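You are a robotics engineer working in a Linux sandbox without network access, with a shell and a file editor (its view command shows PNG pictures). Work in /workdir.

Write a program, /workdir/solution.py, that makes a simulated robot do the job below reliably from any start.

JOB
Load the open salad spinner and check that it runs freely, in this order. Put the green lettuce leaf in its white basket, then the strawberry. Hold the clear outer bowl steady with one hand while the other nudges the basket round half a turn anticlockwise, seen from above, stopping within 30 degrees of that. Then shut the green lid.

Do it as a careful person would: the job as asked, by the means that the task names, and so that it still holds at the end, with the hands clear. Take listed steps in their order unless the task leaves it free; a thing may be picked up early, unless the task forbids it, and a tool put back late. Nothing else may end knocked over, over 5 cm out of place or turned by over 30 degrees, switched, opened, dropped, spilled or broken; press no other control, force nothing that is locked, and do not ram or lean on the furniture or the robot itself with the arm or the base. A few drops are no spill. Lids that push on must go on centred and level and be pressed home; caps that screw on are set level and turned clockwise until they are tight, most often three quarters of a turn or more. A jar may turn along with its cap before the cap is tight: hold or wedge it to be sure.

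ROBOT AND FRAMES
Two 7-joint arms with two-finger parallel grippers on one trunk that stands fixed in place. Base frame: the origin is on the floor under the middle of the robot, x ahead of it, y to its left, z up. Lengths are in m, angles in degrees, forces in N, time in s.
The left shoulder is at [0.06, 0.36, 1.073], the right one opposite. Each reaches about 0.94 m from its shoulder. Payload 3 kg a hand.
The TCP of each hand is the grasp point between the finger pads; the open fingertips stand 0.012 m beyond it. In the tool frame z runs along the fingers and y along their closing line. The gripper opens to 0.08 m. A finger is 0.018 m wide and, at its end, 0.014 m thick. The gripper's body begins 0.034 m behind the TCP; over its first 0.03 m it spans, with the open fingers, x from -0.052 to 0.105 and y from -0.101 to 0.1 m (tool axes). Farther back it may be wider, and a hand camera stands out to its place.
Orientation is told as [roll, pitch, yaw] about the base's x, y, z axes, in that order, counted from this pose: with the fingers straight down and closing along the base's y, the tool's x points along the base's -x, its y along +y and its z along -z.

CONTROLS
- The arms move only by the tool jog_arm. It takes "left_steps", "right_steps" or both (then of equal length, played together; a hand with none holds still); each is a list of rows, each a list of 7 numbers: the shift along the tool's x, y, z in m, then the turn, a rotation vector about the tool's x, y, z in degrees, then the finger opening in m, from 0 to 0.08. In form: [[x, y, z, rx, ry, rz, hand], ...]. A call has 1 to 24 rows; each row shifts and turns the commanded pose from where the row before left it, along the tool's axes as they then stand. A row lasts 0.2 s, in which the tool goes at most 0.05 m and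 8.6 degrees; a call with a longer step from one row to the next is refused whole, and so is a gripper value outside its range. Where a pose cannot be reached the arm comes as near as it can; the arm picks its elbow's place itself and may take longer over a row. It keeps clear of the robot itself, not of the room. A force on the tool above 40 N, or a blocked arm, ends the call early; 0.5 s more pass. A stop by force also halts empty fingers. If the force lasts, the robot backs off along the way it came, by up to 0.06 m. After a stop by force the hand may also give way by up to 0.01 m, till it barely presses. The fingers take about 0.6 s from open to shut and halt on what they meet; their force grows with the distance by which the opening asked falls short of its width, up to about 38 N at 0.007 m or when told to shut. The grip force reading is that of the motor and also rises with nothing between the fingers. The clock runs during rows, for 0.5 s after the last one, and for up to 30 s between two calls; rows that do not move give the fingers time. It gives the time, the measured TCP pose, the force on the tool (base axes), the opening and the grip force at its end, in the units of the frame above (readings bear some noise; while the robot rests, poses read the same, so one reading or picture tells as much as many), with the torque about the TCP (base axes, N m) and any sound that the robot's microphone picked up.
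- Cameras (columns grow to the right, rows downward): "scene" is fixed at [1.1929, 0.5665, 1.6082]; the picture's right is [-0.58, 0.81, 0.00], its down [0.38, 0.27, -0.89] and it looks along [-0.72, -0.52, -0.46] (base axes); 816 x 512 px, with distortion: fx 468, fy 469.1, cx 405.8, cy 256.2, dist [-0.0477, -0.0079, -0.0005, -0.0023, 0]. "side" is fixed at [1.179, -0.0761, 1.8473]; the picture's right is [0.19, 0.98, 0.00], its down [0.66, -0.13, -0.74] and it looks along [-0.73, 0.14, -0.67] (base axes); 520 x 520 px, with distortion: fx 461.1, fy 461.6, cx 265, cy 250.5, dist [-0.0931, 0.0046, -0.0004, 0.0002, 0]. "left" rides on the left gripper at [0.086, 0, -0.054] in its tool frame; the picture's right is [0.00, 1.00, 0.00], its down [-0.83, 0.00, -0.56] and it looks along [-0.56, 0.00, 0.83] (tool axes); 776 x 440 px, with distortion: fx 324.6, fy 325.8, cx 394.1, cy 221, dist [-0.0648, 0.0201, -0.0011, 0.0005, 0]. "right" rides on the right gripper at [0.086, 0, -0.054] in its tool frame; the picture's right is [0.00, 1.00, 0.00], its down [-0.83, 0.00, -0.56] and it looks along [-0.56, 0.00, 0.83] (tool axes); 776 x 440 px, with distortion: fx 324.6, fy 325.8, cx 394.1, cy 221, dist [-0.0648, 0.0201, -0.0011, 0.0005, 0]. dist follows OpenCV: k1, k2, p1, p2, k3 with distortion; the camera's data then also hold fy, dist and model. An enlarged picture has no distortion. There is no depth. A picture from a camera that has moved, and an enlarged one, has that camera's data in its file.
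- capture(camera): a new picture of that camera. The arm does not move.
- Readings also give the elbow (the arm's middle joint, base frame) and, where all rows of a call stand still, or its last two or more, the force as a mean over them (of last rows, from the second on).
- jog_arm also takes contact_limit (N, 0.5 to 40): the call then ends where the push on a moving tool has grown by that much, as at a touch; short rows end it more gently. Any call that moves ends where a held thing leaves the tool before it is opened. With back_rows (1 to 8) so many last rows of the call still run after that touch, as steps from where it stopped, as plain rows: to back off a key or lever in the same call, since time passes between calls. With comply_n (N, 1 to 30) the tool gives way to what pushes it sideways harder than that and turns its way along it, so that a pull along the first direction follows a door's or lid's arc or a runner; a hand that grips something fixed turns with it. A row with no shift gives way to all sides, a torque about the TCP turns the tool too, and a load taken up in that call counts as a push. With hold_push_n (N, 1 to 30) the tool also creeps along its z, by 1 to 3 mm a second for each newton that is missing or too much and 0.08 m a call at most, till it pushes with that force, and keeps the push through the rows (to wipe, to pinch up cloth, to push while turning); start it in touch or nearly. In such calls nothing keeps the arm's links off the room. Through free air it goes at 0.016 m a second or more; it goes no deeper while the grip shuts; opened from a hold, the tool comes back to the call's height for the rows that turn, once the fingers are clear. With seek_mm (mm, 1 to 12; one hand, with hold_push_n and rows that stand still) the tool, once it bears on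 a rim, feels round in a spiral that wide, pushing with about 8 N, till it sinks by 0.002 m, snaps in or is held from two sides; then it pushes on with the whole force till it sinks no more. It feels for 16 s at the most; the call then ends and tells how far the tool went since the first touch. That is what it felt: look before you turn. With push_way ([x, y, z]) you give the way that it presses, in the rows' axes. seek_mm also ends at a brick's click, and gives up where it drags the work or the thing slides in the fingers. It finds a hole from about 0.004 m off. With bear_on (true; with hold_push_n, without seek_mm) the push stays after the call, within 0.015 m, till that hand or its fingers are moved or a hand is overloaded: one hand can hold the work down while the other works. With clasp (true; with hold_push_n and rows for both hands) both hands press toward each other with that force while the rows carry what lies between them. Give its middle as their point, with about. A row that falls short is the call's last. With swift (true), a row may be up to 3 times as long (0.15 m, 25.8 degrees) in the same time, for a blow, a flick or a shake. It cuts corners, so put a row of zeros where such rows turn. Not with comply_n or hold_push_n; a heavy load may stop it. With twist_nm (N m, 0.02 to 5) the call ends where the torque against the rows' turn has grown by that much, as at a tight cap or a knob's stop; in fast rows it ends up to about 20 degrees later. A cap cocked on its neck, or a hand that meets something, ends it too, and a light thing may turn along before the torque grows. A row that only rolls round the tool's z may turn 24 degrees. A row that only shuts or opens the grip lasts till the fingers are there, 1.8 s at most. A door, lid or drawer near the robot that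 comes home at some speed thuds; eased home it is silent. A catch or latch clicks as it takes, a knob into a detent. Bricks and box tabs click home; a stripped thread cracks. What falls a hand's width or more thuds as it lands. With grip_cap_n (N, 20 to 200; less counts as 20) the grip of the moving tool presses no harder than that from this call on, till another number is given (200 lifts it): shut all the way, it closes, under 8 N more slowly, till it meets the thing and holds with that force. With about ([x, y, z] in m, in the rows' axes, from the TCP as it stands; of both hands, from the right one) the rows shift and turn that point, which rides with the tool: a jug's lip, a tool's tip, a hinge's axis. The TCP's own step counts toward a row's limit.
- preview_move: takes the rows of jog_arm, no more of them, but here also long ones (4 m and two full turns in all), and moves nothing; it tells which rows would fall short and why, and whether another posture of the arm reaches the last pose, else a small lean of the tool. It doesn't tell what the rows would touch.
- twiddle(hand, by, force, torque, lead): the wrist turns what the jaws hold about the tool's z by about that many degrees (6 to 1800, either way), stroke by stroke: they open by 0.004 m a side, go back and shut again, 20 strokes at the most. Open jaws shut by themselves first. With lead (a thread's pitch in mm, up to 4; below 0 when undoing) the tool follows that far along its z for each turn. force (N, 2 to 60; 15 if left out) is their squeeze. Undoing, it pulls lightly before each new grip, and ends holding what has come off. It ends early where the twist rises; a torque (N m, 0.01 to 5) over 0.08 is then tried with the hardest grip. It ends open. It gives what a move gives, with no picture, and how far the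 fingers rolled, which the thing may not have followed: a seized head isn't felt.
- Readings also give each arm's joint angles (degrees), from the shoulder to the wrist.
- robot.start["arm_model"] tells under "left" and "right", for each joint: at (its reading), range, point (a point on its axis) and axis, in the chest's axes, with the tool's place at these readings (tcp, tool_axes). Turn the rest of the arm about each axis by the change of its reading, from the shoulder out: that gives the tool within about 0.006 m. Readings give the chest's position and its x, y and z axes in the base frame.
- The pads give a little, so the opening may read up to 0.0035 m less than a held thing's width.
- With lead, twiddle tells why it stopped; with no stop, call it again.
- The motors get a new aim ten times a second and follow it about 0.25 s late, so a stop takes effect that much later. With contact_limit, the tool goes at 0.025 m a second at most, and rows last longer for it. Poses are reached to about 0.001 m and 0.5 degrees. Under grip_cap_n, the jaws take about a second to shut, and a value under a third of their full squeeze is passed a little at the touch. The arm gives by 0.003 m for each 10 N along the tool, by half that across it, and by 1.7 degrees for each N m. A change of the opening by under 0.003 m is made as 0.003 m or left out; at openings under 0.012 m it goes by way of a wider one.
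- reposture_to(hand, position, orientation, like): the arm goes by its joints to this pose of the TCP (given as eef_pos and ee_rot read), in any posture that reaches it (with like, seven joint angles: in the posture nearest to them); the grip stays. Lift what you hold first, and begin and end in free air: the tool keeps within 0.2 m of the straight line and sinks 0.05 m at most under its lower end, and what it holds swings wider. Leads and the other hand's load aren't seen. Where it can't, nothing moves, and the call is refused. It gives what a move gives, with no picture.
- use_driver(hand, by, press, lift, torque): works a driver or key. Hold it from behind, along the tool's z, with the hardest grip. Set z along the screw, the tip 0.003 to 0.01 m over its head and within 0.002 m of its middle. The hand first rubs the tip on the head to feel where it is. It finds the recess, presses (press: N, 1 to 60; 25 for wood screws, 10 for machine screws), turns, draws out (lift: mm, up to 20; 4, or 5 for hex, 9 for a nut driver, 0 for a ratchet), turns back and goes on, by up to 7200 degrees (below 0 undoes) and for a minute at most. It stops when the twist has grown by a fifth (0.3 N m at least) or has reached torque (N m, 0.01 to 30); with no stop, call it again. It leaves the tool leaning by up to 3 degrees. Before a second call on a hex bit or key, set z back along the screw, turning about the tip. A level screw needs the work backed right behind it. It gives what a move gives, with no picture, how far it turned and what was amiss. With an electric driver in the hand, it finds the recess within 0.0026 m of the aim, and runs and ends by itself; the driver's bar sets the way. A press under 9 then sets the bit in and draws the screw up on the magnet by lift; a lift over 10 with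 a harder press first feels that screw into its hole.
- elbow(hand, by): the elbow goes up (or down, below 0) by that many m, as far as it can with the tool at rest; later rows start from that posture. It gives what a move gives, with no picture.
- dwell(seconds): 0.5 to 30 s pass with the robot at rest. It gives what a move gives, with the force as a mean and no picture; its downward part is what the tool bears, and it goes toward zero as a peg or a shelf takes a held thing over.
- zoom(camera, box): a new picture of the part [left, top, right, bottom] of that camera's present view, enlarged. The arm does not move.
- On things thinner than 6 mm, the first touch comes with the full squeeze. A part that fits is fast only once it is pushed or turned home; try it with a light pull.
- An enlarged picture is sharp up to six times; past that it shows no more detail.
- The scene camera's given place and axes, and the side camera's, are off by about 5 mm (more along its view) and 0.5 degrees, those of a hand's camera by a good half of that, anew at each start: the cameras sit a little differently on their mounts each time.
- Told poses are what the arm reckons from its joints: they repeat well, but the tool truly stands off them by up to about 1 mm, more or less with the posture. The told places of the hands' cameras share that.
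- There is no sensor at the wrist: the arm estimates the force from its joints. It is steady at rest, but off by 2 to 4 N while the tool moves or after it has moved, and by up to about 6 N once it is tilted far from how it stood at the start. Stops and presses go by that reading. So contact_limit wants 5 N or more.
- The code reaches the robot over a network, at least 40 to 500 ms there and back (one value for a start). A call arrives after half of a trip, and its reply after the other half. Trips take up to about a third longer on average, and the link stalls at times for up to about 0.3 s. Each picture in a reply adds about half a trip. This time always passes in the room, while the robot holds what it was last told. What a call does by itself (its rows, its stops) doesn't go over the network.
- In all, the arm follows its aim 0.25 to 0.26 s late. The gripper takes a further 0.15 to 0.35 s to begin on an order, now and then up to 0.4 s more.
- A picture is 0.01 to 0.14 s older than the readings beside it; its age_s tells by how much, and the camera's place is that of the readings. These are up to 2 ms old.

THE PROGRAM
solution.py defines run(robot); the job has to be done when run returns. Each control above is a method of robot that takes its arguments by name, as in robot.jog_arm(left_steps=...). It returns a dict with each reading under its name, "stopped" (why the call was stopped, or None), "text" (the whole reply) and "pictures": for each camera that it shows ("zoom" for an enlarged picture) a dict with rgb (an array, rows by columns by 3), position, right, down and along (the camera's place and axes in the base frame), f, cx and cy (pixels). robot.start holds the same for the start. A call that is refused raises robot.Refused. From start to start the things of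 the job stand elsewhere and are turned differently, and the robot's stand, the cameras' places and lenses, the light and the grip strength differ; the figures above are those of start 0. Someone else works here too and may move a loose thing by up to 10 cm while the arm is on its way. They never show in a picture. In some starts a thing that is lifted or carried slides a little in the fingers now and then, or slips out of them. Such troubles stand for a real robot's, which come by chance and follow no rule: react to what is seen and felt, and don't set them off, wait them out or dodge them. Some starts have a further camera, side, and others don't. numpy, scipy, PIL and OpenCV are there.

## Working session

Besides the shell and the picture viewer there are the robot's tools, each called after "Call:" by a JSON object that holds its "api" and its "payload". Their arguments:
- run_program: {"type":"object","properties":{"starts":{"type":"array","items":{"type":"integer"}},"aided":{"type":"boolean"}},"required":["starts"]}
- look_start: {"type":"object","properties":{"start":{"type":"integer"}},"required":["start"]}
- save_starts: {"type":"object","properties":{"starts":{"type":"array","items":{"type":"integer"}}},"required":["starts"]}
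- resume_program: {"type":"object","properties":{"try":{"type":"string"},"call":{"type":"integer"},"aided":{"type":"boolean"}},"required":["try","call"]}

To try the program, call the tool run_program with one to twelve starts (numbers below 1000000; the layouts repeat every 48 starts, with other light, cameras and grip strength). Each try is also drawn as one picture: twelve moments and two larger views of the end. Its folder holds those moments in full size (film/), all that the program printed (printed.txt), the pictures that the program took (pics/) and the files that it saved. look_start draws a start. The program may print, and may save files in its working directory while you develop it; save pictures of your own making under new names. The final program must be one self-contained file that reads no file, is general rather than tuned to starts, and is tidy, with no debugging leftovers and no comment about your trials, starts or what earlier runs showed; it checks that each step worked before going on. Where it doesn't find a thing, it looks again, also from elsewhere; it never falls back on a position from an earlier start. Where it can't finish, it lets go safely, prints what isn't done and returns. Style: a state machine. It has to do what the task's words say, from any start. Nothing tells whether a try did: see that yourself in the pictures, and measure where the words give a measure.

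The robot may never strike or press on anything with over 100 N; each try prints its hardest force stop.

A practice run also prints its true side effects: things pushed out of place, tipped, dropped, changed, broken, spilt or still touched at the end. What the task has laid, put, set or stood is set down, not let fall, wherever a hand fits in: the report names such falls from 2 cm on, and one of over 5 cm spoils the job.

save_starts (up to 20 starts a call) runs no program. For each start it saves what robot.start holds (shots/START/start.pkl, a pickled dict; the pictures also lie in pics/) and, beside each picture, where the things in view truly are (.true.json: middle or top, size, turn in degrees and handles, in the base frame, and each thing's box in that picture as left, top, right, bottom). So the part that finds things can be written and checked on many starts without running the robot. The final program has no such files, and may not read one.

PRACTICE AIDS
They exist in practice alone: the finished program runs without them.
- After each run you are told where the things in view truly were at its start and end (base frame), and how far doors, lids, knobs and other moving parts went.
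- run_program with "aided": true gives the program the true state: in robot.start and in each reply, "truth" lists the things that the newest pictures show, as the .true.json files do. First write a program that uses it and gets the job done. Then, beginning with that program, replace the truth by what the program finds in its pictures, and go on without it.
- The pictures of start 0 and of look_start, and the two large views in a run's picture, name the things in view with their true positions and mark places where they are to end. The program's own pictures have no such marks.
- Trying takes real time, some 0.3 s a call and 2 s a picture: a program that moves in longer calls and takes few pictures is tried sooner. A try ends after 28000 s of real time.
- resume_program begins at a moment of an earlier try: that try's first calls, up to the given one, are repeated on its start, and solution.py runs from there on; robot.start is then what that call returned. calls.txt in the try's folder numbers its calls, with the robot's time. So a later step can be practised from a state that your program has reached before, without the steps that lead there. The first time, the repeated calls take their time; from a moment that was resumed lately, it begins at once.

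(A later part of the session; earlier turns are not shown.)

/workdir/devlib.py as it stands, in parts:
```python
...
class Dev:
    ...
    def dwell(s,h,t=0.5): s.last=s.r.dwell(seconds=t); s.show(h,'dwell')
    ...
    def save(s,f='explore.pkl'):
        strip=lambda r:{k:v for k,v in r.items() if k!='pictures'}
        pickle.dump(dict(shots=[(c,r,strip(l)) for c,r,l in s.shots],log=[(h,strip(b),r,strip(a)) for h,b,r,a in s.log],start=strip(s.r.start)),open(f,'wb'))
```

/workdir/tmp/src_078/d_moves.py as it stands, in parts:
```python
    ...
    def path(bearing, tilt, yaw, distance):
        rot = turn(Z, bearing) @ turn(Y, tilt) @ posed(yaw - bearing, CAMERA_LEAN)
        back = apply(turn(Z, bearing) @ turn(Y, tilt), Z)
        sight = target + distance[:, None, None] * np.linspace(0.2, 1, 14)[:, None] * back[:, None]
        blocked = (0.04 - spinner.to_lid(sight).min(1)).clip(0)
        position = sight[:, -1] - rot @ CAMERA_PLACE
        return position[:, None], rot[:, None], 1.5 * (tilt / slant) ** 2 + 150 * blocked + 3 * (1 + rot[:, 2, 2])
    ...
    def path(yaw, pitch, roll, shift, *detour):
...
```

View /workdir/tmp/l1181.png

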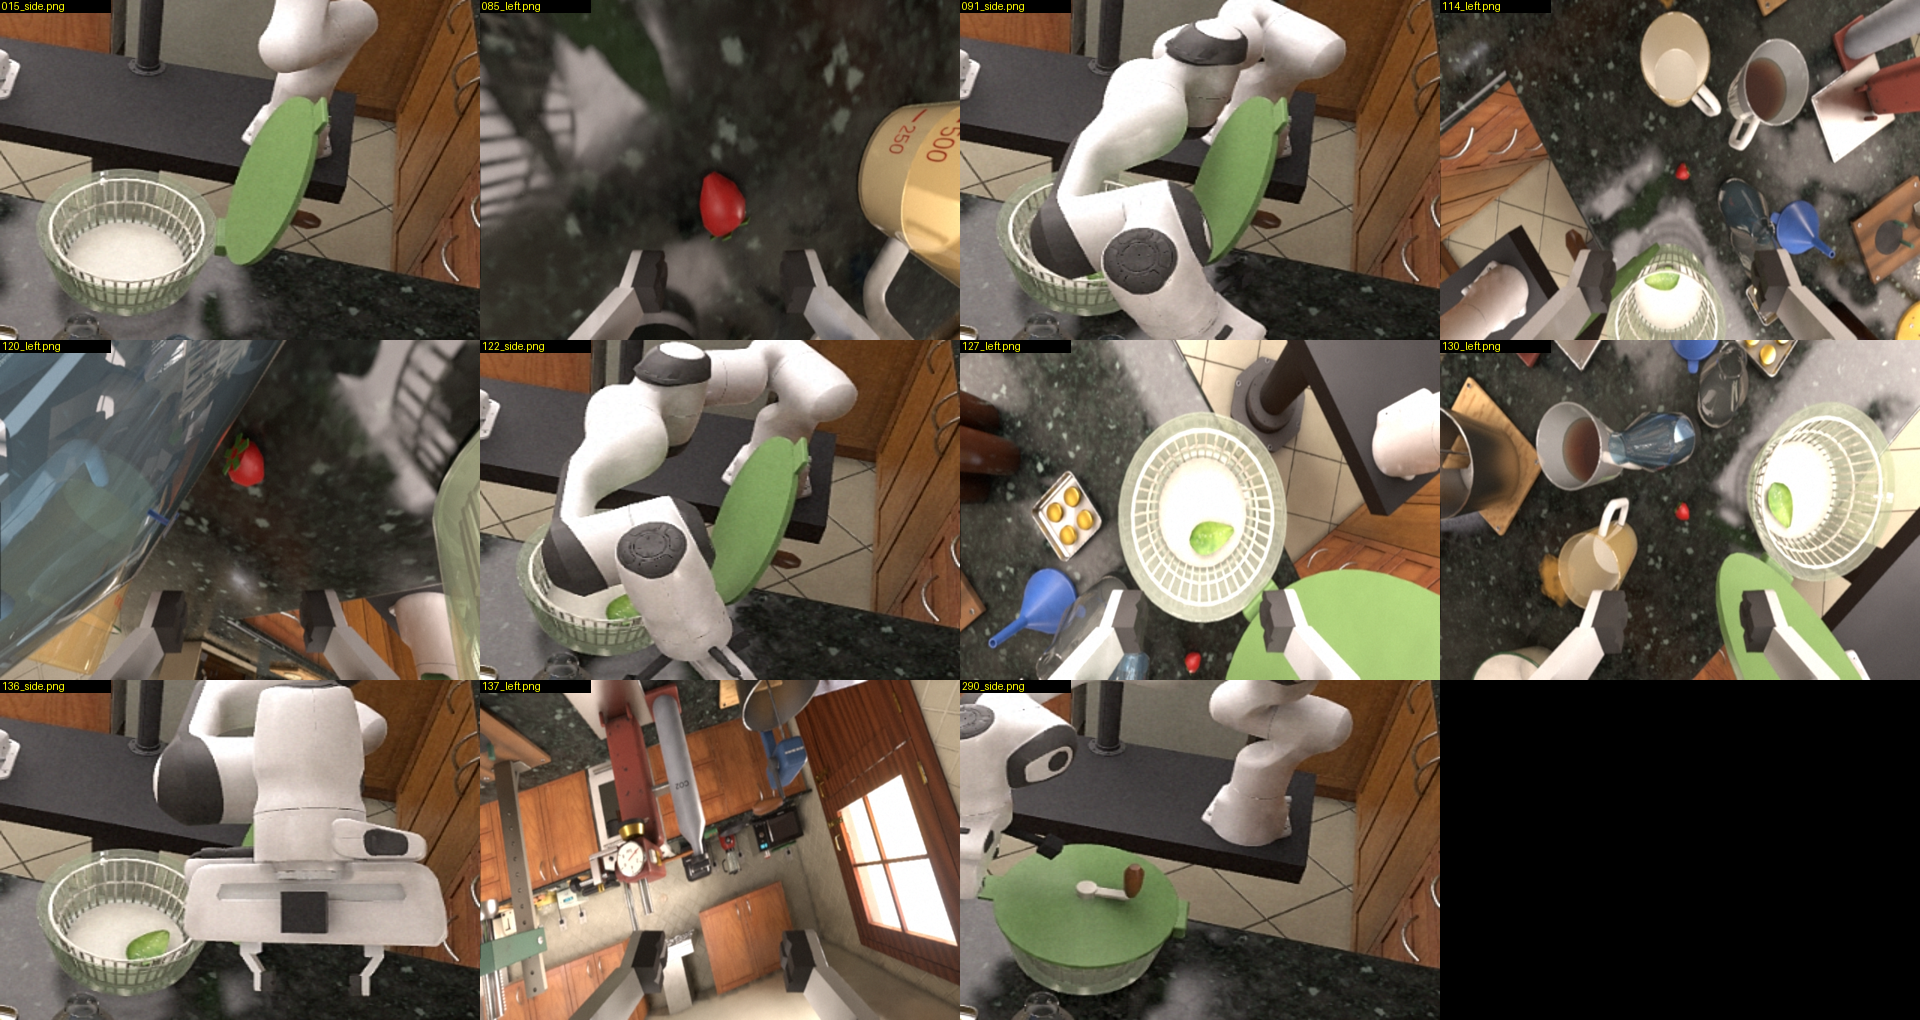

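Call:
{"api": "run_program", "payload": {"starts": [1182,1184,1185,1187,1188,1190,1192,1193,1195,1196,1198,1199]}}

```text
start 1182: the program ran to its end; ended at 449 s after 235 calls; force stops 0; side effects: none; picture: runs/104_start1182/film.png
truly, at the start (base frame, m): lettuce leaf middle [0.79, -0.352, 0.904], turned -174.0 degrees; salad spinner basket top [0.626, -0.126, 0.916], turned -177.0 degrees; strawberry middle [0.661, 0.288, 0.914], turned 158.0 degrees; salad spinner middle [0.626, -0.133, 0.964], turned -177.0 degrees; salad spinner basket middle [0.626, -0.126, 0.947], turned to 0.0 degrees (shut 0.0, open 360.0); salad spinner lid middle [0.634, -0.299, 1.158], turned to 105.0 degrees (shut 0.0, open 105.0)
truly, at the end (base frame, m): salad spinner middle [0.626, -0.132, 0.964], turned -178.0 degrees; salad spinner basket middle [0.626, -0.124, 0.947], turned to 182.7 degrees (shut 0.0, open 360.0); salad spinner lid middle [0.626, -0.122, 1.029], turned to -0.0 degrees (shut 0.0, open 105.0); food dehydrator heat dial middle [0.16, 0.816, 1.137], turned to 0.0 degrees (shut 0.0, open 180.0)
truly, parts that move: salad spinner basket turns from 0 (shut) to 360 (open) degrees: 0 at the start, 0 to 182.7 on the way, 182.7 at the end; salad spinner lid turns from 0 (shut) to 105 (open) degrees: 105 at the start, -0 to 105 on the way, -0 at the end; salad spinner crank turns from 0 (shut) to 360 (open) degrees: 0 at the start, -0.2 to 0 on the way, -0.1 at the end; food dehydrator heat dial turns from 0 (shut) to 180 (open) degrees: 0 at the start, 0 to 0 on the way, 0 at the end; cutlery top drawer slides from 0 (shut) to 380 (open) mm: 0 at the start, 0 to 0 on the way, 0 at the end; cutlery second drawer slides from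 0 (shut) to 380 (open) mm: 0 at the start, 0 to 0 on the way, 0 at the end; salad spinner basket turns from 0 (shut) to 360 (open) degrees: 0.1 at the start, -0.1 to 182.7 on the way, 182.7 at the end; salad spinner basket turns from 0 (shut) to 360 (open) degrees: 182.7 at the start, 182.7 to 182.7 on the way, 182.7 at the end
pick: the right arm took another posture
pick: the right hand has no room for it
The job is done.

start 1184: the program ran to its end; ended at 351 s after 173 calls; force stops 0; side effects: brew bottle tipped; spinner was pushed out of place; brew bottle was pushed out of place; brew bottle was pushed out of place; picture: runs/104_start1184/film.png
truly, at the start (base frame, m): lettuce leaf middle [0.581, -0.339, 0.904], turned -121.0 degrees; salad spinner basket top [0.675, -0.052, 0.916], turned -75.0 degrees; strawberry middle [0.748, 0.249, 0.914], turned -82.0 degrees; salad spinner middle [0.682, -0.05, 0.964], turned -75.0 degrees; salad spinner basket middle [0.675, -0.052, 0.947], turned to -0.0 degrees (shut 0.0, open 360.0); salad spinner lid middle [0.842, -0.007, 1.158], turned to 105.0 degrees (shut 0.0, open 105.0)
truly, at the end (base frame, m): lettuce leaf middle [0.778, -0.246, 0.923], turned 55.0 degrees; strawberry middle [0.739, -0.257, 0.933], turned -124.0 degrees; salad spinner middle [0.773, -0.222, 0.966], turned -88.0 degrees; salad spinner basket middle [0.765, -0.222, 0.949], turned to 199.7 degrees (shut 0.0, open 360.0); salad spinner lid middle [0.765, -0.222, 1.031], turned to 0.0 degrees (shut 0.0, open 105.0)
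truly, parts that move: salad spinner basket turns from 0 (shut) to 360 (open) degrees: -0 at the start, -0 to 0.1 on the way, 0.1 at the end; salad spinner lid turns from 0 (shut) to 105 (open) degrees: 105 at the start, -0 to 105 on the way, 0 at the end; salad spinner crank turns from 0 (shut) to 360 (open) degrees: -0 at the start, -0.5 to 175.9 on the way, 168 at the end; cutlery top drawer slides from 0 (shut) to 380 (open) mm: 0 at the start, 0 to 0 on the way, 0 at the end; cutlery second drawer slides from 0 (shut) to 380 (open) mm: 0 at the start, 0 to 0 on the way, 0 at the end; salad spinner basket turns from 0 (shut) to 360 (open) degrees: 0.2 at the start, -0 to 176.9 on the way, 176.9 at the end; salad spinner basket turns from 0 (shut) to 360 (open) degrees: 58.2 at the start, 57.9 to 176.8 on the way, 176.8 at the end; soda maker locking bolt slides from 0 (shut) to 22 (open) mm: 0 at the start, 0 to 0 on the way, 0 at the end
Not done: leaving the shut spinner in its place.

start 1185: the program ran to its end; ended at 389 s after 193 calls; force stops 0; side effects: none; picture: runs/104_start1185/film.png
truly, at the start (base frame, m): lettuce leaf middle [0.74, -0.449, 0.904], turned -157.0 degrees; salad spinner basket top [0.598, -0.002, 0.916], turned -95.0 degrees; strawberry middle [0.692, 0.329, 0.914], turned 30.0 degrees; salad spinner middle [0.605, -0.003, 0.964], turned -95.0 degrees; salad spinner basket middle [0.598, -0.002, 0.947], turned to 0.0 degrees (shut 0.0, open 360.0); salad spinner lid middle [0.77, -0.016, 1.158], turned to 105.0 degrees (shut 0.0, open 105.0)
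truly, at the end (base frame, m): lettuce leaf middle [0.584, -0.036, 0.92], turned 92.0 degrees; salad spinner basket top [0.593, -0.002, 0.916], turned 86.0 degrees; strawberry middle [0.608, 0.04, 0.932], turned 17.0 degrees; salad spinner middle [0.601, -0.003, 0.964], turned -95.0 degrees; salad spinner basket middle [0.593, -0.002, 0.947], turned to 180.6 degrees (shut 0.0, open 360.0); salad spinner lid middle [0.591, -0.002, 1.029], turned to -0.0 degrees (shut 0.0, open 105.0); food dehydrator heat dial middle [0.16, 0.866, 1.137], turned to 0.0 degrees (shut 0.0, open 180.0)
truly, parts that move: salad spinner basket turns from 0 (shut) to 360 (open) degrees: 0 at the start, 0 to 0.3 on the way, 0.3 at the end; salad spinner lid turns from 0 (shut) to 105 (open) degrees: 105 at the start, -0 to 105 on the way, -0 at the end; salad spinner crank turns from 0 (shut) to 360 (open) degrees: 0 at the start, 0 to 0.2 on the way, 0.2 at the end; cutlery top drawer slides from 0 (shut) to 380 (open) mm: 0 at the start, 0 to 0 on the way, 0 at the end; cutlery second drawer slides from 0 (shut) to 380 (open) mm: 0 at the start, 0 to 0 on the way, 0 at the end; salad spinner basket turns from 0 (shut) to 360 (open) degrees: 0.3 at the start, 0 to 180.8 on the way, 180.8 at the end; soda maker locking bolt slides from 0 (shut) to 22 (open) mm: 0 at the start, 0 to 0 on the way, 0 at the end; bottle capper ram slides from -2 (shut) to 54 (open) mm: -0 at the start, -0 to -0 on the way, -0 at the end
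pick: the strawberry has slipped out
The job is done.

start 1187: the program ran to its end; ended at 366 s after 179 calls; force stops 0; side effects: none; picture: runs/104_start1187/film.png
truly, at the start (base frame, m): lettuce leaf middle [0.61, -0.346, 0.904], turned 20.0 degrees; salad spinner basket top [0.62, -0.088, 0.916], turned -2.0 degrees; strawberry middle [0.753, 0.385, 0.914], turned -41.0 degrees; salad spinner middle [0.62, -0.081, 0.964], turned -2.0 degrees; salad spinner basket middle [0.62, -0.088, 0.947], turned to 0.0 degrees (shut 0.0, open 360.0); salad spinner lid middle [0.626, 0.085, 1.158], turned to 105.0 degrees (shut 0.0, open 105.0); salad spinner crank middle [0.627, 0.121, 1.103], turned to 0.0 degrees (shut 0.0, open 360.0)
truly, at the end (base frame, m): salad spinner basket top [0.621, -0.088, 0.916], turned 175.0 degrees; strawberry middle [0.602, -0.12, 0.93], turned 37.0 degrees; salad spinner middle [0.621, -0.081, 0.964], turned -2.0 degrees; salad spinner basket middle [0.621, -0.088, 0.947], turned to 176.8 degrees (shut 0.0, open 360.0); salad spinner lid middle [0.621, -0.09, 1.029], turned to -0.0 degrees (shut 0.0, open 105.0); food dehydrator heat dial middle [0.16, 0.866, 1.137], turned to 0.0 degrees (shut 0.0, open 180.0)
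truly, parts that move: salad spinner basket turns from 0 (shut) to 360 (open) degrees: 0 at the start, 0 to 0.1 on the way, 0.1 at the end; salad spinner lid turns from 0 (shut) to 105 (open) degrees: 105 at the start, -0 to 105 on the way, -0 at the end; salad spinner crank turns from 0 (shut) to 360 (open) degrees: 0 at the start, -0.1 to 0 on the way, -0.1 at the end; food dehydrator heat dial turns from 0 (shut) to 180 (open) degrees: 0 at the start, 0 to 0 on the way, 0 at the end; cutlery top drawer slides from 0 (shut) to 380 (open) mm: 0 at the start, 0 to 0 on the way, 0 at the end; cutlery second drawer slides from 0 (shut) to 380 (open) mm: 0 at the start, 0 to 0 on the way, 0 at the end; salad spinner basket turns from 0 (shut) to 360 (open) degrees: 0 at the start, 0 to 0 on the way, 0 at the end; salad spinner basket turns from 0 (shut) to 360 (open) degrees: 0 at the start, 0 to 177.1 on the way, 177.1 at the end
The job is done.

start 1188: the program ran to its end; ended at 415 s after 244 calls; force stops 0; side effects: none; picture: runs/104_start1188/film.png
truly, at the start (base frame, m): lettuce leaf middle [0.703, -0.416, 0.904], turned -108.0 degrees; salad spinner basket top [0.674, -0.021, 0.916], turned 76.0 degrees; strawberry middle [0.78, 0.341, 0.914], turned -179.0 degrees; salad spinner middle [0.667, -0.019, 0.964], turned 76.0 degrees; salad spinner basket middle [0.674, -0.021, 0.947], turned to -0.0 degrees (shut 0.0, open 360.0); salad spinner lid middle [0.506, 0.021, 1.158], turned to 105.0 degrees (shut 0.0, open 105.0); salad spinner crank middle [0.471, 0.029, 1.103], turned to 0.0 degrees (shut 0.0, open 360.0)
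truly, at the end (base frame, m): lettuce leaf middle [0.699, -0.053, 0.92], turned 118.0 degrees; salad spinner middle [0.67, -0.02, 0.964], turned 76.0 degrees; salad spinner basket middle [0.677, -0.022, 0.947], turned to 176.0 degrees (shut 0.0, open 360.0); salad spinner lid middle [0.679, -0.022, 1.029], turned to -0.0 degrees (shut 0.0, open 105.0); food dehydrator heat dial middle [0.16, 0.866, 1.137], turned to 0.0 degrees (shut 0.0, open 180.0)
truly, parts that move: salad spinner basket turns from 0 (shut) to 360 (open) degrees: -0 at the start, -0.1 to 0.1 on the way, -0.1 at the end; salad spinner lid turns from 0 (shut) to 105 (open) degrees: 105 at the start, -0 to 105 on the way, -0 at the end; salad spinner crank turns from 0 (shut) to 360 (open) degrees: 0 at the start, 0 to 0.1 on the way, 0.1 at the end; food dehydrator heat dial turns from 0 (shut) to 180 (open) degrees: 0 at the start, 0 to 0 on the way, 0 at the end; cutlery top drawer slides from 0 (shut) to 380 (open) mm: 0 at the start, 0 to 0 on the way, 0 at the end; salad spinner basket turns from 0 (shut) to 360 (open) degrees: -0.1 at the start, -0.1 to -0.1 on the way, -0.1 at the end; salad spinner basket turns from 0 (shut) to 360 (open) degrees: -0.1 at the start, -0.1 to 176.5 on the way, 176.5 at the end; salad spinner basket turns from 0 (shut) to 360 (open) degrees: 176.3 at the start, 176.3 to 176.3 on the way, 176.3 at the end
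pick: the lettuce leaf has slipped out
pick: the strawberry has slipped out
The job is done.

start 1190: the program ran to its end; ended at 318 s after 168 calls; force stops 0; side effects: none; picture: runs/104_start1190/film.png
truly, at the start (base frame, m): lettuce leaf middle [0.574, -0.571, 0.904], turned 29.0 degrees; salad spinner basket top [0.626, -0.094, 0.916], turned -122.0 degrees; strawberry middle [0.791, 0.283, 0.914], turned 121.0 degrees; salad spinner middle [0.632, -0.098, 0.964], turned -122.0 degrees; salad spinner basket middle [0.626, -0.094, 0.947], turned to -0.0 degrees (shut 0.0, open 360.0); salad spinner lid middle [0.772, -0.187, 1.158], turned to 105.0 degrees (shut 0.0, open 105.0)
truly, at the end (base frame, m): lettuce leaf middle [0.634, -0.06, 0.92], turned -132.0 degrees; salad spinner middle [0.628, -0.101, 0.964], turned -122.0 degrees; salad spinner basket middle [0.622, -0.097, 0.947], turned to 175.1 degrees (shut 0.0, open 360.0); salad spinner lid middle [0.62, -0.096, 1.029], turned to -0.0 degrees (shut 0.0, open 105.0); food dehydrator heat dial middle [0.16, 0.866, 1.137], turned to 0.0 degrees (shut 0.0, open 180.0)
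truly, parts that move: salad spinner basket turns from 0 (shut) to 360 (open) degrees: -0 at the start, -0 to 0.6 on the way, 0.6 at the end; salad spinner lid turns from 0 (shut) to 105 (open) degrees: 105 at the start, -0 to 105 on the way, -0 at the end; salad spinner crank turns from 0 (shut) to 360 (open) degrees: -0 at the start, -0.3 to -0 on the way, -0.3 at the end; basin cupboard right door turns from 0 (shut) to 102 (open) degrees: 0 at the start, 0 to 0 on the way, 0 at the end; soda maker locking bolt slides from 0 (shut) to 22 (open) mm: 0 at the start, 0 to 0 on the way, 0 at the end; bottle capper ram slides from -2 (shut) to 54 (open) mm: -0 at the start, -0 to -0 on the way, -0 at the end; cutlery top drawer slides from 0 (shut) to 380 (open) mm: 0 at the start, 0 to 0 on the way, 0 at the end; cutlery second drawer slides from 0 (shut) to 380 (open) mm: 0 at the start, 0 to 0 on the way, 0 at the end
The job is done.

start 1192: the program ran to its end; ended at 323 s after 172 calls; force stops 0; side effects: none; picture: runs/104_start1192/film.png
truly, at the start (base frame, m): lettuce leaf middle [0.722, -0.305, 0.904], turned -170.0 degrees; salad spinner basket top [0.658, 0.098, 0.916], turned 176.0 degrees; strawberry middle [0.602, 0.386, 0.914], turned 0.0 degrees; salad spinner middle [0.658, 0.091, 0.964], turned 176.0 degrees; salad spinner basket middle [0.658, 0.098, 0.947], turned to 0.0 degrees (shut 0.0, open 360.0); salad spinner lid middle [0.647, -0.074, 1.158], turned to 105.0 degrees (shut 0.0, open 105.0); salad spinner crank middle [0.644, -0.11, 1.103], turned to -0.0 degrees (shut 0.0, open 360.0)
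truly, at the end (base frame, m): lettuce leaf middle [0.645, 0.144, 0.92], turned 112.0 degrees; salad spinner middle [0.656, 0.099, 0.964], turned 176.0 degrees; salad spinner basket middle [0.657, 0.106, 0.947], turned to 179.8 degrees (shut 0.0, open 360.0); salad spinner lid middle [0.657, 0.108, 1.029], turned to -0.0 degrees (shut 0.0, open 105.0)
truly, parts that move: salad spinner basket turns from 0 (shut) to 360 (open) degrees: 0 at the start, 0 to 0 on the way, -0 at the end; salad spinner lid turns from 0 (shut) to 105 (open) degrees: 105 at the start, -0 to 105 on the way, -0 at the end; salad spinner crank turns from 0 (shut) to 360 (open) degrees: -0 at the start, -0 to 0.3 on the way, 0.3 at the end; cutlery top drawer slides from 0 (shut) to 380 (open) mm: 0 at the start, 0 to 0 on the way, 0 at the end; salad spinner basket turns from 0 (shut) to 360 (open) degrees: -0 at the start, -0.3 to 179.1 on the way, 179.1 at the end; salad spinner basket turns from 0 (shut) to 360 (open) degrees: 179.4 at the start, 179.4 to 179.4 on the way, 179.4 at the end; salad spinner basket turns from 0 (shut) to 360 (open) degrees: 179.7 at the start, 179.7 to 179.7 on the way, 179.7 at the end; salad spinner basket turns from 0 (shut) to 360 (open) degrees: 180 at the start, 180 to 180 on the way, 180 at the end
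The job is done.

start 1193: the program ran to its end; ended at 353 s after 161 calls; force stops 0; side effects: none; picture: runs/104_start1193/film.png
truly, at the start (base frame, m): lettuce leaf middle [0.565, -0.396, 0.904], turned -67.0 degrees; salad spinner basket top [0.64, -0.144, 0.916], turned -119.0 degrees; strawberry middle [0.764, 0.362, 0.914], turned 22.0 degrees; salad spinner middle [0.647, -0.148, 0.964], turned -119.0 degrees; salad spinner basket middle [0.64, -0.144, 0.947], turned to 0.0 degrees (shut 0.0, open 360.0); salad spinner lid middle [0.791, -0.227, 1.158], turned to 105.0 degrees (shut 0.0, open 105.0)
truly, at the end (base frame, m): lettuce leaf middle [0.68, -0.136, 0.92], turned 177.0 degrees; salad spinner middle [0.645, -0.143, 0.964], turned -119.0 degrees; salad spinner basket middle [0.638, -0.139, 0.947], turned to 179.8 degrees (shut 0.0, open 360.0); salad spinner lid middle [0.636, -0.138, 1.029], turned to -0.0 degrees (shut 0.0, open 105.0); food dehydrator heat dial middle [0.16, 0.866, 1.137], turned to 0.0 degrees (shut 0.0, open 180.0)
truly, parts that move: salad spinner basket turns from 0 (shut) to 360 (open) degrees: 0 at the start, 0 to 0 on the way, -0 at the end; salad spinner lid turns from 0 (shut) to 105 (open) degrees: 105 at the start, -0 to 105 on the way, -0 at the end; food dehydrator heat dial turns from 0 (shut) to 180 (open) degrees: 0 at the start, 0 to 0 on the way, 0 at the end; salad spinner crank turns from 0 (shut) to 360 (open) degrees: 0 at the start, -0.5 to 0 on the way, -0.5 at the end; cutlery top drawer slides from 0 (shut) to 380 (open) mm: 0 at the start, 0 to 0 on the way, 0 at the end; cutlery second drawer slides from 0 (shut) to 380 (open) mm: 0 at the start, 0 to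 0 on the way, 0 at the end; salad spinner basket turns from 0 (shut) to 360 (open) degrees: 0.1 at the start, 0.1 to 180.2 on the way, 180.1 at the end; bottle capper ram slides from -2 (shut) to 54 (open) mm: -0 at the start, -0 to -0 on the way, -0 at the end
pick: the strawberry has been moved
The job is done.

start 1195: the program ran to its end; ended at 338 s after 180 calls; force stops 0; side effects: none; picture: runs/104_start1195/film.png
truly, at the start (base frame, m): lettuce leaf middle [0.782, -0.343, 0.904], turned 15.0 degrees; salad spinner basket top [0.655, 0.086, 0.916], turned -135.0 degrees; strawberry middle [0.811, 0.306, 0.914], turned 47.0 degrees; salad spinner middle [0.66, 0.081, 0.964], turned -135.0 degrees; salad spinner basket middle [0.655, 0.086, 0.947], turned to -0.0 degrees (shut 0.0, open 360.0); salad spinner lid middle [0.778, -0.036, 1.158], turned to 105.0 degrees (shut 0.0, open 105.0)
truly, at the end (base frame, m): lettuce leaf middle [0.619, 0.075, 0.92], turned -123.0 degrees; salad spinner basket top [0.652, 0.093, 0.916], turned 44.0 degrees; strawberry middle [0.661, 0.119, 0.93], turned -111.0 degrees; salad spinner middle [0.658, 0.087, 0.964], turned -134.0 degrees; salad spinner basket middle [0.652, 0.093, 0.947], turned to 178.4 degrees (shut 0.0, open 360.0); salad spinner lid middle [0.651, 0.094, 1.029], turned to -0.0 degrees (shut 0.0, open 105.0)
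truly, parts that move: salad spinner basket turns from 0 (shut) to 360 (open) degrees: -0 at the start, -0 to -0 on the way, -0 at the end; salad spinner lid turns from 0 (shut) to 105 (open) degrees: 105 at the start, -0 to 105 on the way, -0 at the end; salad spinner crank turns from 0 (shut) to 360 (open) degrees: -0 at the start, -0.1 to -0 on the way, -0.1 at the end; cutlery top drawer slides from 0 (shut) to 380 (open) mm: 0 at the start, 0 to 0 on the way, 0 at the end; salad spinner basket turns from 0 (shut) to 360 (open) degrees: -0 at the start, -0 to -0 on the way, -0 at the end; salad spinner basket turns from 0 (shut) to 360 (open) degrees: -0.1 at the start, -0.2 to 178.6 on the way, 178.4 at the end; bottle capper ram slides from -2 (shut) to 54 (open) mm: -0 at the start, -0 to -0 on the way, -0 at the end; soda maker locking bolt slides from 0 (shut) to 22 (open) mm: 0 at the start, 0 to 0 on the way, 0 at the end
The job is done.

start 1196: the program ran to its end; ended at 402 s after 232 calls; force stops 0; side effects: none; picture: runs/104_start1196/film.png
truly, at the start (base frame, m): lettuce leaf middle [0.646, -0.408, 0.904], turned -49.0 degrees; salad spinner basket top [0.609, -0.063, 0.916], turned 108.0 degrees; strawberry middle [0.655, 0.379, 0.914], turned 13.0 degrees; salad spinner middle [0.602, -0.065, 0.964], turned 108.0 degrees; salad spinner basket middle [0.609, -0.063, 0.947], turned to -0.0 degrees (shut 0.0, open 360.0); salad spinner lid middle [0.444, -0.116, 1.158], turned to 105.0 degrees (shut 0.0, open 105.0); salad spinner crank middle [0.41, -0.126, 1.103], turned to -0.0 degrees (shut 0.0, open 360.0)
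truly, at the end (base frame, m): lettuce leaf middle [0.585, -0.039, 0.92], turned 137.0 degrees; salad spinner middle [0.604, -0.066, 0.964], turned 107.0 degrees; salad spinner basket middle [0.611, -0.064, 0.947], turned to 179.5 degrees (shut 0.0, open 360.0); salad spinner lid middle [0.613, -0.063, 1.029], turned to -0.0 degrees (shut 0.0, open 105.0)
truly, parts that move: salad spinner basket turns from 0 (shut) to 360 (open) degrees: -0 at the start, -0.4 to -0 on the way, -0.3 at the end; salad spinner lid turns from 0 (shut) to 105 (open) degrees: 105 at the start, -0 to 105 on the way, -0 at the end; salad spinner crank turns from 0 (shut) to 360 (open) degrees: -0 at the start, -0.2 to -0 on the way, -0.2 at the end; food dehydrator heat dial turns from 0 (shut) to 180 (open) degrees: 0 at the start, 0 to 0 on the way, 0 at the end; cutlery top drawer slides from 0 (shut) to 380 (open) mm: 0 at the start, 0 to 0 on the way, 0 at the end; cutlery second drawer slides from 0 (shut) to 380 (open) mm: 0 at the start, 0 to 0 on the way, 0 at the end; salad spinner basket turns from 0 (shut) to 360 (open) degrees: -0.3 at the start, -0.4 to 179.8 on the way, 179.4 at the end; salad spinner basket turns from 0 (shut) to 360 (open) degrees: 179.7 at the start, 179.7 to 179.7 on the way, 179.7 at the end
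pick: the lettuce leaf has slipped out
The job is done.

start 1198: the program ran to its end; ended at 467 s after 205 calls; force stops 0; side effects: none; picture: runs/104_start1198/film.png
truly, at the start (base frame, m): lettuce leaf middle [0.77, -0.347, 0.904], turned 134.0 degrees; salad spinner basket top [0.78, 0.001, 0.916], turned 3.0 degrees; strawberry middle [0.872, 0.334, 0.914], turned -123.0 degrees; salad spinner middle [0.78, 0.008, 0.964], turned 3.0 degrees; salad spinner basket middle [0.78, 0.001, 0.947], turned to 0.0 degrees (shut 0.0, open 360.0); salad spinner lid middle [0.771, 0.174, 1.158], turned to 105.0 degrees (shut 0.0, open 105.0)
truly, at the end (base frame, m): lettuce leaf middle [0.737, -0.012, 0.92], turned -153.0 degrees; salad spinner basket top [0.776, 0.0, 0.916], turned -177.0 degrees; strawberry middle [0.772, 0.021, 0.93], turned 82.0 degrees; salad spinner middle [0.775, 0.007, 0.964], turned 4.0 degrees; salad spinner basket middle [0.776, 0.0, 0.947], turned to 178.3 degrees (shut 0.0, open 360.0); salad spinner lid middle [0.776, -0.002, 1.029], turned to -0.0 degrees (shut 0.0, open 105.0); food dehydrator heat dial middle [0.31, 0.866, 1.137], turned to 0.0 degrees (shut 0.0, open 180.0)
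truly, parts that move: salad spinner basket turns from 0 (shut) to 360 (open) degrees: 0 at the start, -0.2 to 178.2 on the way, 178.2 at the end; salad spinner lid turns from 0 (shut) to 105 (open) degrees: 105 at the start, -0 to 105 on the way, -0 at the end; food dehydrator heat dial turns from 0 (shut) to 180 (open) degrees: 0 at the start, 0 to 0 on the way, 0 at the end; salad spinner crank turns from 0 (shut) to 360 (open) degrees: -0 at the start, -0.1 to -0 on the way, -0.1 at the end; cutlery top drawer slides from 0 (shut) to 380 (open) mm: 0 at the start, 0 to 0 on the way, 0 at the end; food dehydrator door turns from 0 (shut) to 110 (open) degrees: 0 at the start, 0 to 0 on the way, 0 at the end; cutlery second drawer slides from 0 (shut) to 380 (open) mm: 0 at the start, 0 to 0 on the way, 0 at the end; salad spinner basket turns from 0 (shut) to 360 (open) degrees: 178.4 at the start, 178.3 to 178.4 on the way, 178.3 at the end
pick: the strawberry has been moved
The job is done.

start 1199: the program ran to its end; ended at 316 s after 173 calls; force stops 0; side effects: none; picture: runs/104_start1199/film.png
truly, at the start (base frame, m): lettuce leaf middle [0.696, -0.393, 0.904], turned 7.0 degrees; salad spinner basket top [0.651, 0.02, 0.916], turned -90.0 degrees; strawberry middle [0.727, 0.185, 0.914], turned 170.0 degrees; salad spinner middle [0.659, 0.02, 0.964], turned -90.0 degrees; salad spinner basket middle [0.651, 0.02, 0.947], turned to -0.0 degrees (shut 0.0, open 360.0); salad spinner lid middle [0.824, 0.02, 1.158], turned to 105.0 degrees (shut 0.0, open 105.0)
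truly, at the end (base frame, m): strawberry middle [0.628, 0.062, 0.93], turned -93.0 degrees; salad spinner middle [0.654, 0.017, 0.964], turned -89.0 degrees; salad spinner basket middle [0.647, 0.017, 0.947], turned to 180.1 degrees (shut 0.0, open 360.0); salad spinner lid middle [0.645, 0.017, 1.029], turned to -0.0 degrees (shut 0.0, open 105.0)
truly, parts that move: salad spinner basket turns from 0 (shut) to 360 (open) degrees: -0 at the start, -0.1 to -0 on the way, -0.1 at the end; salad spinner lid turns from 0 (shut) to 105 (open) degrees: 105 at the start, -0 to 105 on the way, -0 at the end; salad spinner crank turns from 0 (shut) to 360 (open) degrees: -0 at the start, -0.1 to -0 on the way, -0.1 at the end; cutlery top drawer slides from 0 (shut) to 380 (open) mm: 0 at the start, 0 to 0 on the way, 0 at the end; salad spinner basket turns from 0 (shut) to 360 (open) degrees: -0.1 at the start, -0.1 to -0.1 on the way, -0.1 at the end; salad spinner basket turns from 0 (shut) to 360 (open) degrees: -0.1 at the start, -0.3 to 180.3 on the way, 180.3 at the end; soda maker locking bolt slides from 0 (shut) to 22 (open) mm: 0 at the start, 0 to 0 on the way, 0 at the end; salad spinner basket turns from 0 (shut) to 360 (open) degrees: 180.2 at the start, 180.2 to 180.2 on the way, 180.2 at the end
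The job is done.
```

```bash
cd /workdir && python tmp/sheet.py 104; cmp solution.py tmp/final_101.py && echo same
```

```text
same
```

View /workdir/tmp/sheet.png

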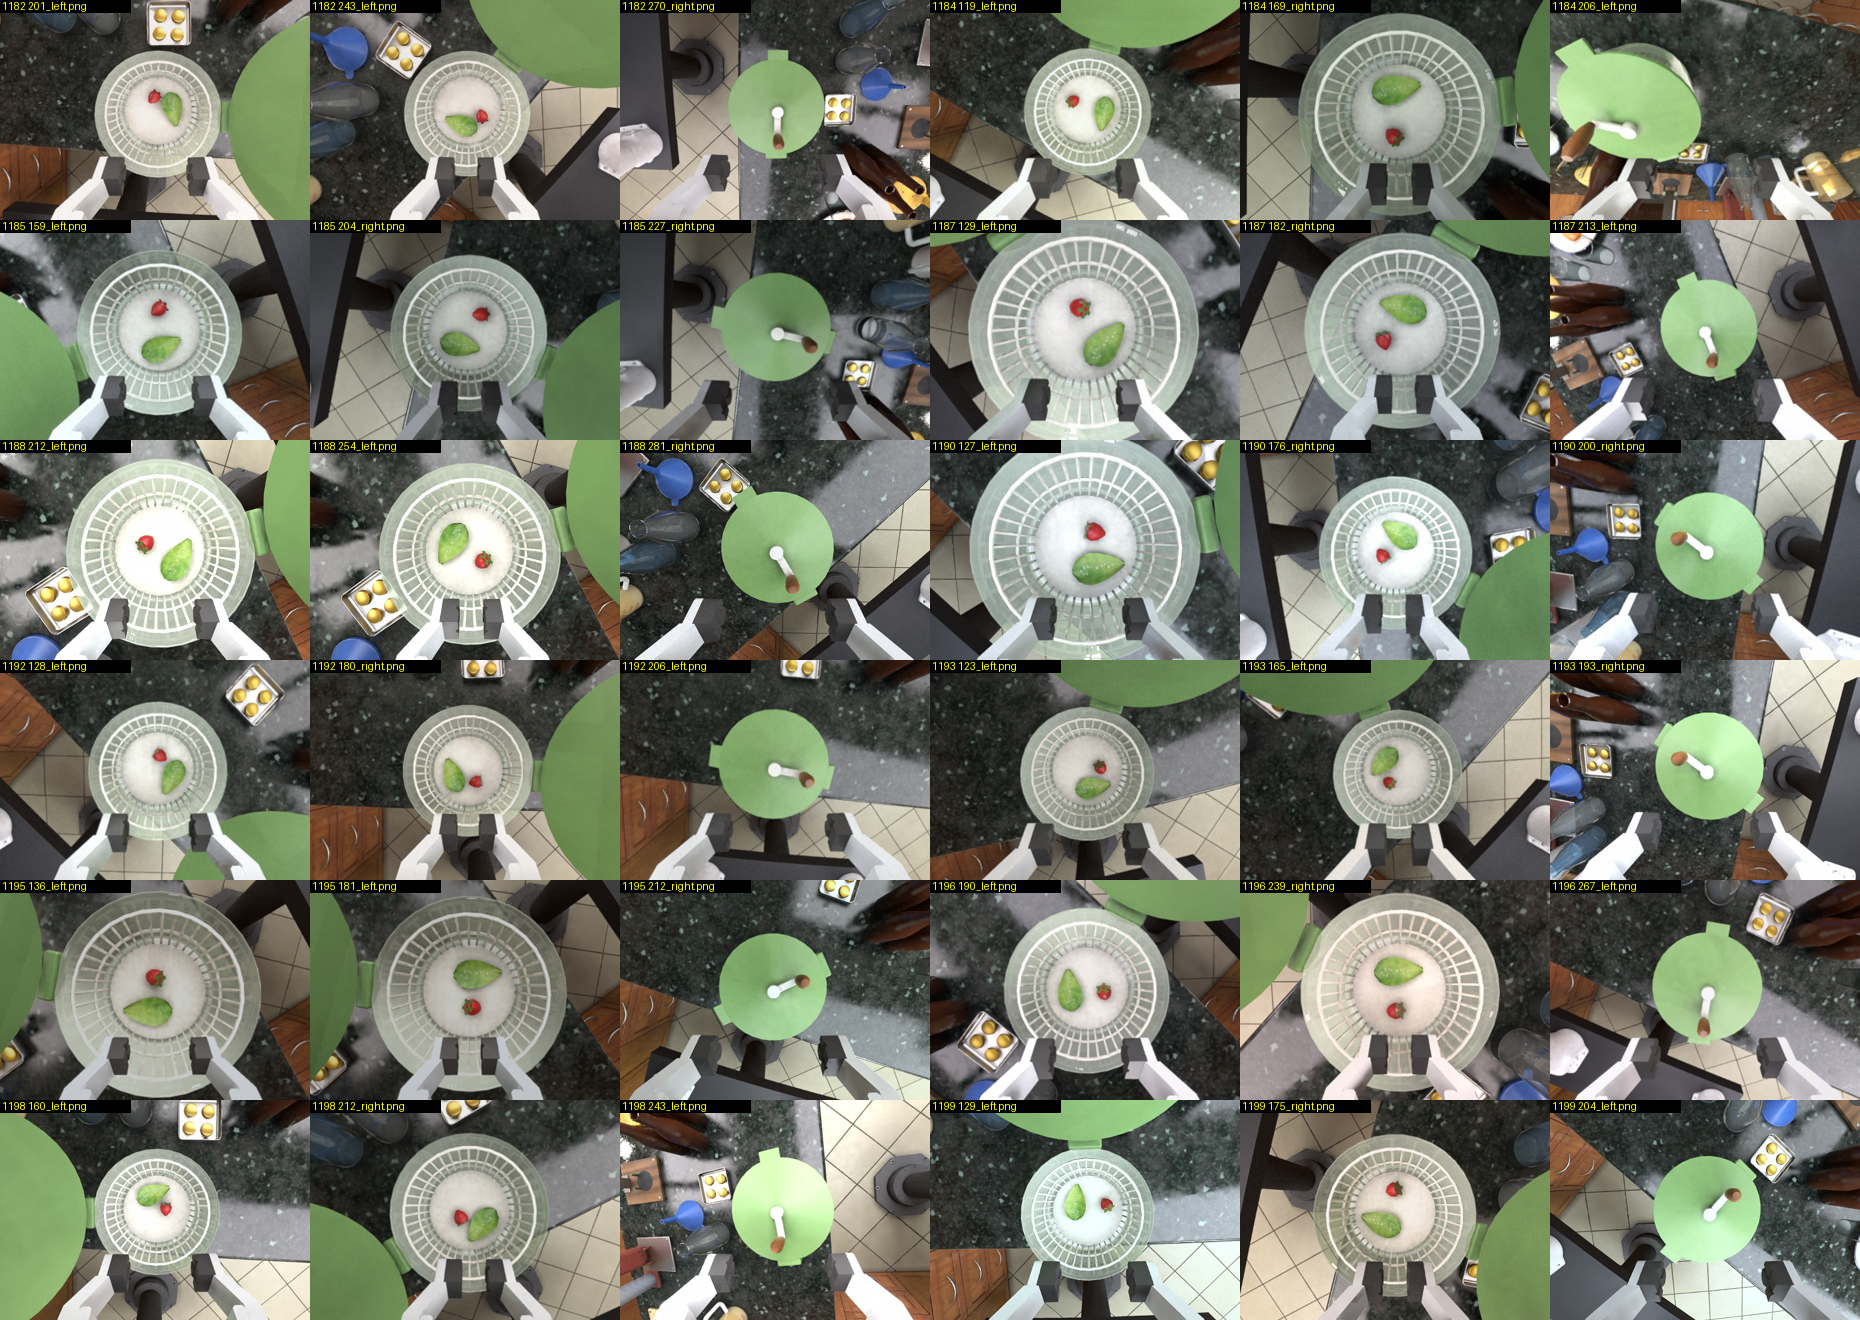

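```bash
cd /workdir; tail -24 runs/104_start1184/calls.txt | tr '\n' ';'; echo; ls runs/104_start1184/pics | grep png | tail -10 | tr '\n' ' '; echo; cat tmp/probe.py | head -60; cat > tmp/l1184.py <<'E'
from PIL import Image, ImageDraw
import glob, os
fs=sorted(glob.glob('runs/104_start1184/pics/*.png'))[-8:]
W,H=480,320
s=Image.new('RGB',(W*4,H*2))
for i,f in enumerate(fs):
    im=Image.open(f).convert('RGB').resize((W,H)); dr=ImageDraw.Draw(im); dr.rectangle([0,0,110,12],fill='black'); dr.text((2,0),os.path.basename(f),fill='yellow')
    s.paste(im,(i%4*W,i//4*H))
s.save('tmp/l1184.png')
E
python tmp/l1184.py
```

```text
149 301.8 s jog_arm;150 307.4 s jog_arm;151 311.3 s jog_arm;152 316.3 s jog_arm;153 317.3 s jog_arm;154 323.0 s dwell;155 324.9 s jog_arm;156 326.5 s jog_arm;157 326.7 s capture;158 327.1 s capture;159 327.5 s capture;160 327.8 s capture;161 330.5 s reposture_to;162 332.4 s reposture_to;163 334.3 s reposture_to;164 334.5 s capture;165 336.1 s reposture_to;166 336.4 s capture;167 341.0 s reposture_to;168 344.3 s reposture_to;169 344.5 s capture;170 346.7 s reposture_to;171 348.6 s reposture_to;172 350.6 s reposture_to;
128_right.png 169_right.png 180_left.png 193_scene.png 194_side.png 195_left.png 196_right.png 200_left.png 202_left.png 206_left.png 
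def run(robot):
    print("\n".join(l for l in robot.start["text"].splitlines() if not l.startswith(("left", "chest"))))
    robot.capture(camera="right")
```

View /workdir/tmp/l1184.png

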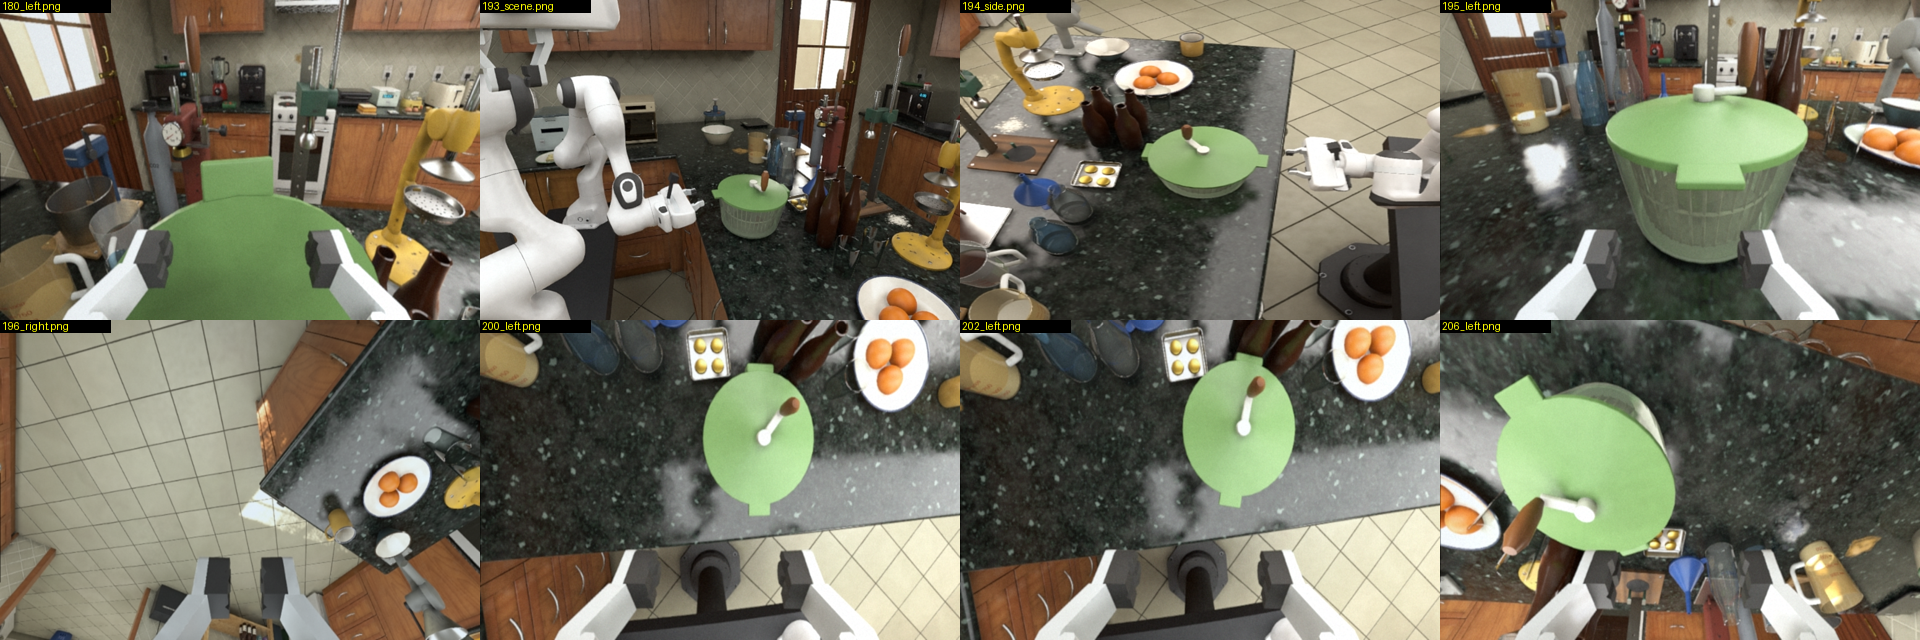

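```bash
cd /workdir && cat > solution.py <<'E'
import numpy as np, cv2
def green(robot):
    rgb=cv2.GaussianBlur(np.asarray(robot.capture(camera="left")["pictures"]["left"]["rgb"],np.float32),(0,0),0.7)
    h,s,v=cv2.split(cv2.cvtColor(rgb,cv2.COLOR_RGB2HSV))
    return (np.abs(h-98)<36)&(s>0.25)&(v>45)
def stir(robot,tag):
    ms=[green(robot) for _ in range(3)]
    k=np.ones((2,2),np.uint8)
    print(tag,'area',int(ms[0].sum()),'diff',[int(cv2.erode((a^b).astype(np.uint8),k).sum()) for a,b in zip(ms,ms[1:])])
def show(r,tag):
    print(tag,r["time_s"],'gap',r["left_finger_gap"],'grip',r["left_grasp_force"],'F',r["left_wrist_force"],r.get("stopped"),[l for l in r["text"].splitlines() if 'sound' in l.lower() or 'heard' in l.lower()])
def grip(robot,o,tag):
    show(robot.jog_arm(left_steps=[[0.0]*6+[o]]*3,grip_cap_n=20),tag)
def run(robot):
    show(robot.start,'start')
    stir(robot,'opened')
    for i in range(2):
        grip(robot,0.048,'regrip')
        show(robot.dwell(seconds=3),'dwell')
        stir(robot,'held')
        grip(robot,0.061,'open')
        stir(robot,'opened')
    show(robot.jog_arm(left_steps=[[0,0,-0.0125,0,0,0,0.061]]*4),'back')
    robot.dwell(seconds=15)
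    stir(robot,'away')
E
```

```text
(no output)
```

Call:
{"api": "resume_program", "payload": {"try": "104_start1184", "call": 155}}

```text
start 1184: the program ran to its end; ended at 363 s after 26 calls; force stops 0; side effects: brew bottle tipped; spinner was pushed out of place; brew bottle was pushed out of place; brew bottle was pushed out of place; brew bottle was pushed out of place; picture: runs/105_start1184/film.png
truly, at the start (base frame, m): lettuce leaf middle [0.581, -0.339, 0.904], turned -121.0 degrees; salad spinner basket top [0.675, -0.052, 0.916], turned -75.0 degrees; strawberry middle [0.748, 0.249, 0.914], turned -82.0 degrees; salad spinner middle [0.682, -0.05, 0.964], turned -75.0 degrees; salad spinner basket middle [0.675, -0.052, 0.947], turned to -0.0 degrees (shut 0.0, open 360.0); salad spinner lid middle [0.842, -0.007, 1.158], turned to 105.0 degrees (shut 0.0, open 105.0)
truly, at the end (base frame, m): lettuce leaf middle [0.879, -0.231, 0.924], turned 44.0 degrees; salad spinner basket top [0.835, -0.266, 0.918], turned 170.0 degrees; strawberry middle [0.878, -0.284, 0.932], turned -59.0 degrees; salad spinner middle [0.842, -0.265, 0.966], turned -78.0 degrees; salad spinner basket middle [0.835, -0.266, 0.949], turned to 248.0 degrees (shut 0.0, open 360.0); salad spinner lid middle [0.831, -0.267, 1.031], turned to 0.0 degrees (shut 0.0, open 105.0); salad spinner crank middle [0.854, -0.303, 1.079], turned to 70.9 degrees (shut 0.0, open 360.0)
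truly, parts that move: salad spinner basket turns from 0 (shut) to 360 (open) degrees: -0 at the start, -0 to 0.1 on the way, 0.1 at the end; salad spinner lid turns from 0 (shut) to 105 (open) degrees: 105 at the start, -0 to 105 on the way, 0 at the end; salad spinner crank turns from 0 (shut) to 360 (open) degrees: -0 at the start, -0.5 to 82.6 on the way, 70.9 at the end; cutlery top drawer slides from 0 (shut) to 380 (open) mm: 0 at the start, 0 to 0 on the way, 0 at the end; cutlery second drawer slides from 0 (shut) to 380 (open) mm: 0 at the start, 0 to 0 on the way, 0 at the end; salad spinner basket turns from 0 (shut) to 360 (open) degrees: 0.2 at the start, -0 to 176.9 on the way, 176.9 at the end; salad spinner basket turns from 0 (shut) to 360 (open) degrees: 58.2 at the start, 57.9 to 176.8 on the way, 176.8 at the end; soda maker locking bolt slides from 0 (shut) to 22 (open) mm: 0 at the start, 0 to 0 on the way, 0 at the end
start 323.8 gap 0.0617 grip 0.1 F [-1.5, -4.1, 1.3] None []
opened area 73161 diff [9361, 3099]
regrip 327.4 gap 0.0469 grip 0.0 F [-1.4, -4.2, 1.3] None []
dwell 331.1 gap 0.0469 grip 0.1 F [-1.4, -4.2, 1.2] None []
held area 42145 diff [1778, 1027]
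open 334.0 gap 0.0607 grip 0.0 F [-1.4, -4.2, 1.2] None []
opened area 33254 diff [3160, 6339]
regrip 336.8 gap 0.0492 grip 0.3 F [-1.4, -4.0, 1.2] None []
dwell 340.6 gap 0.0492 grip 0.0 F [-1.4, -4.0, 1.2] None []
held area 26083 diff [2871, 3156]
open 343.4 gap 0.0614 grip 0.0 F [-1.4, -4.0, 1.2] None []
opened area 23138 diff [5853, 699]
back 346.1 gap 0.0614 grip 0.1 F [-0.8, -3.6, 1.6] None []
away area 6727 diff [832, 1308]
```

```bash
cd /workdir && cp solution.py tmp/probe2.py && cp tmp/final_101.py solution.py
```

```text
(no output)
```

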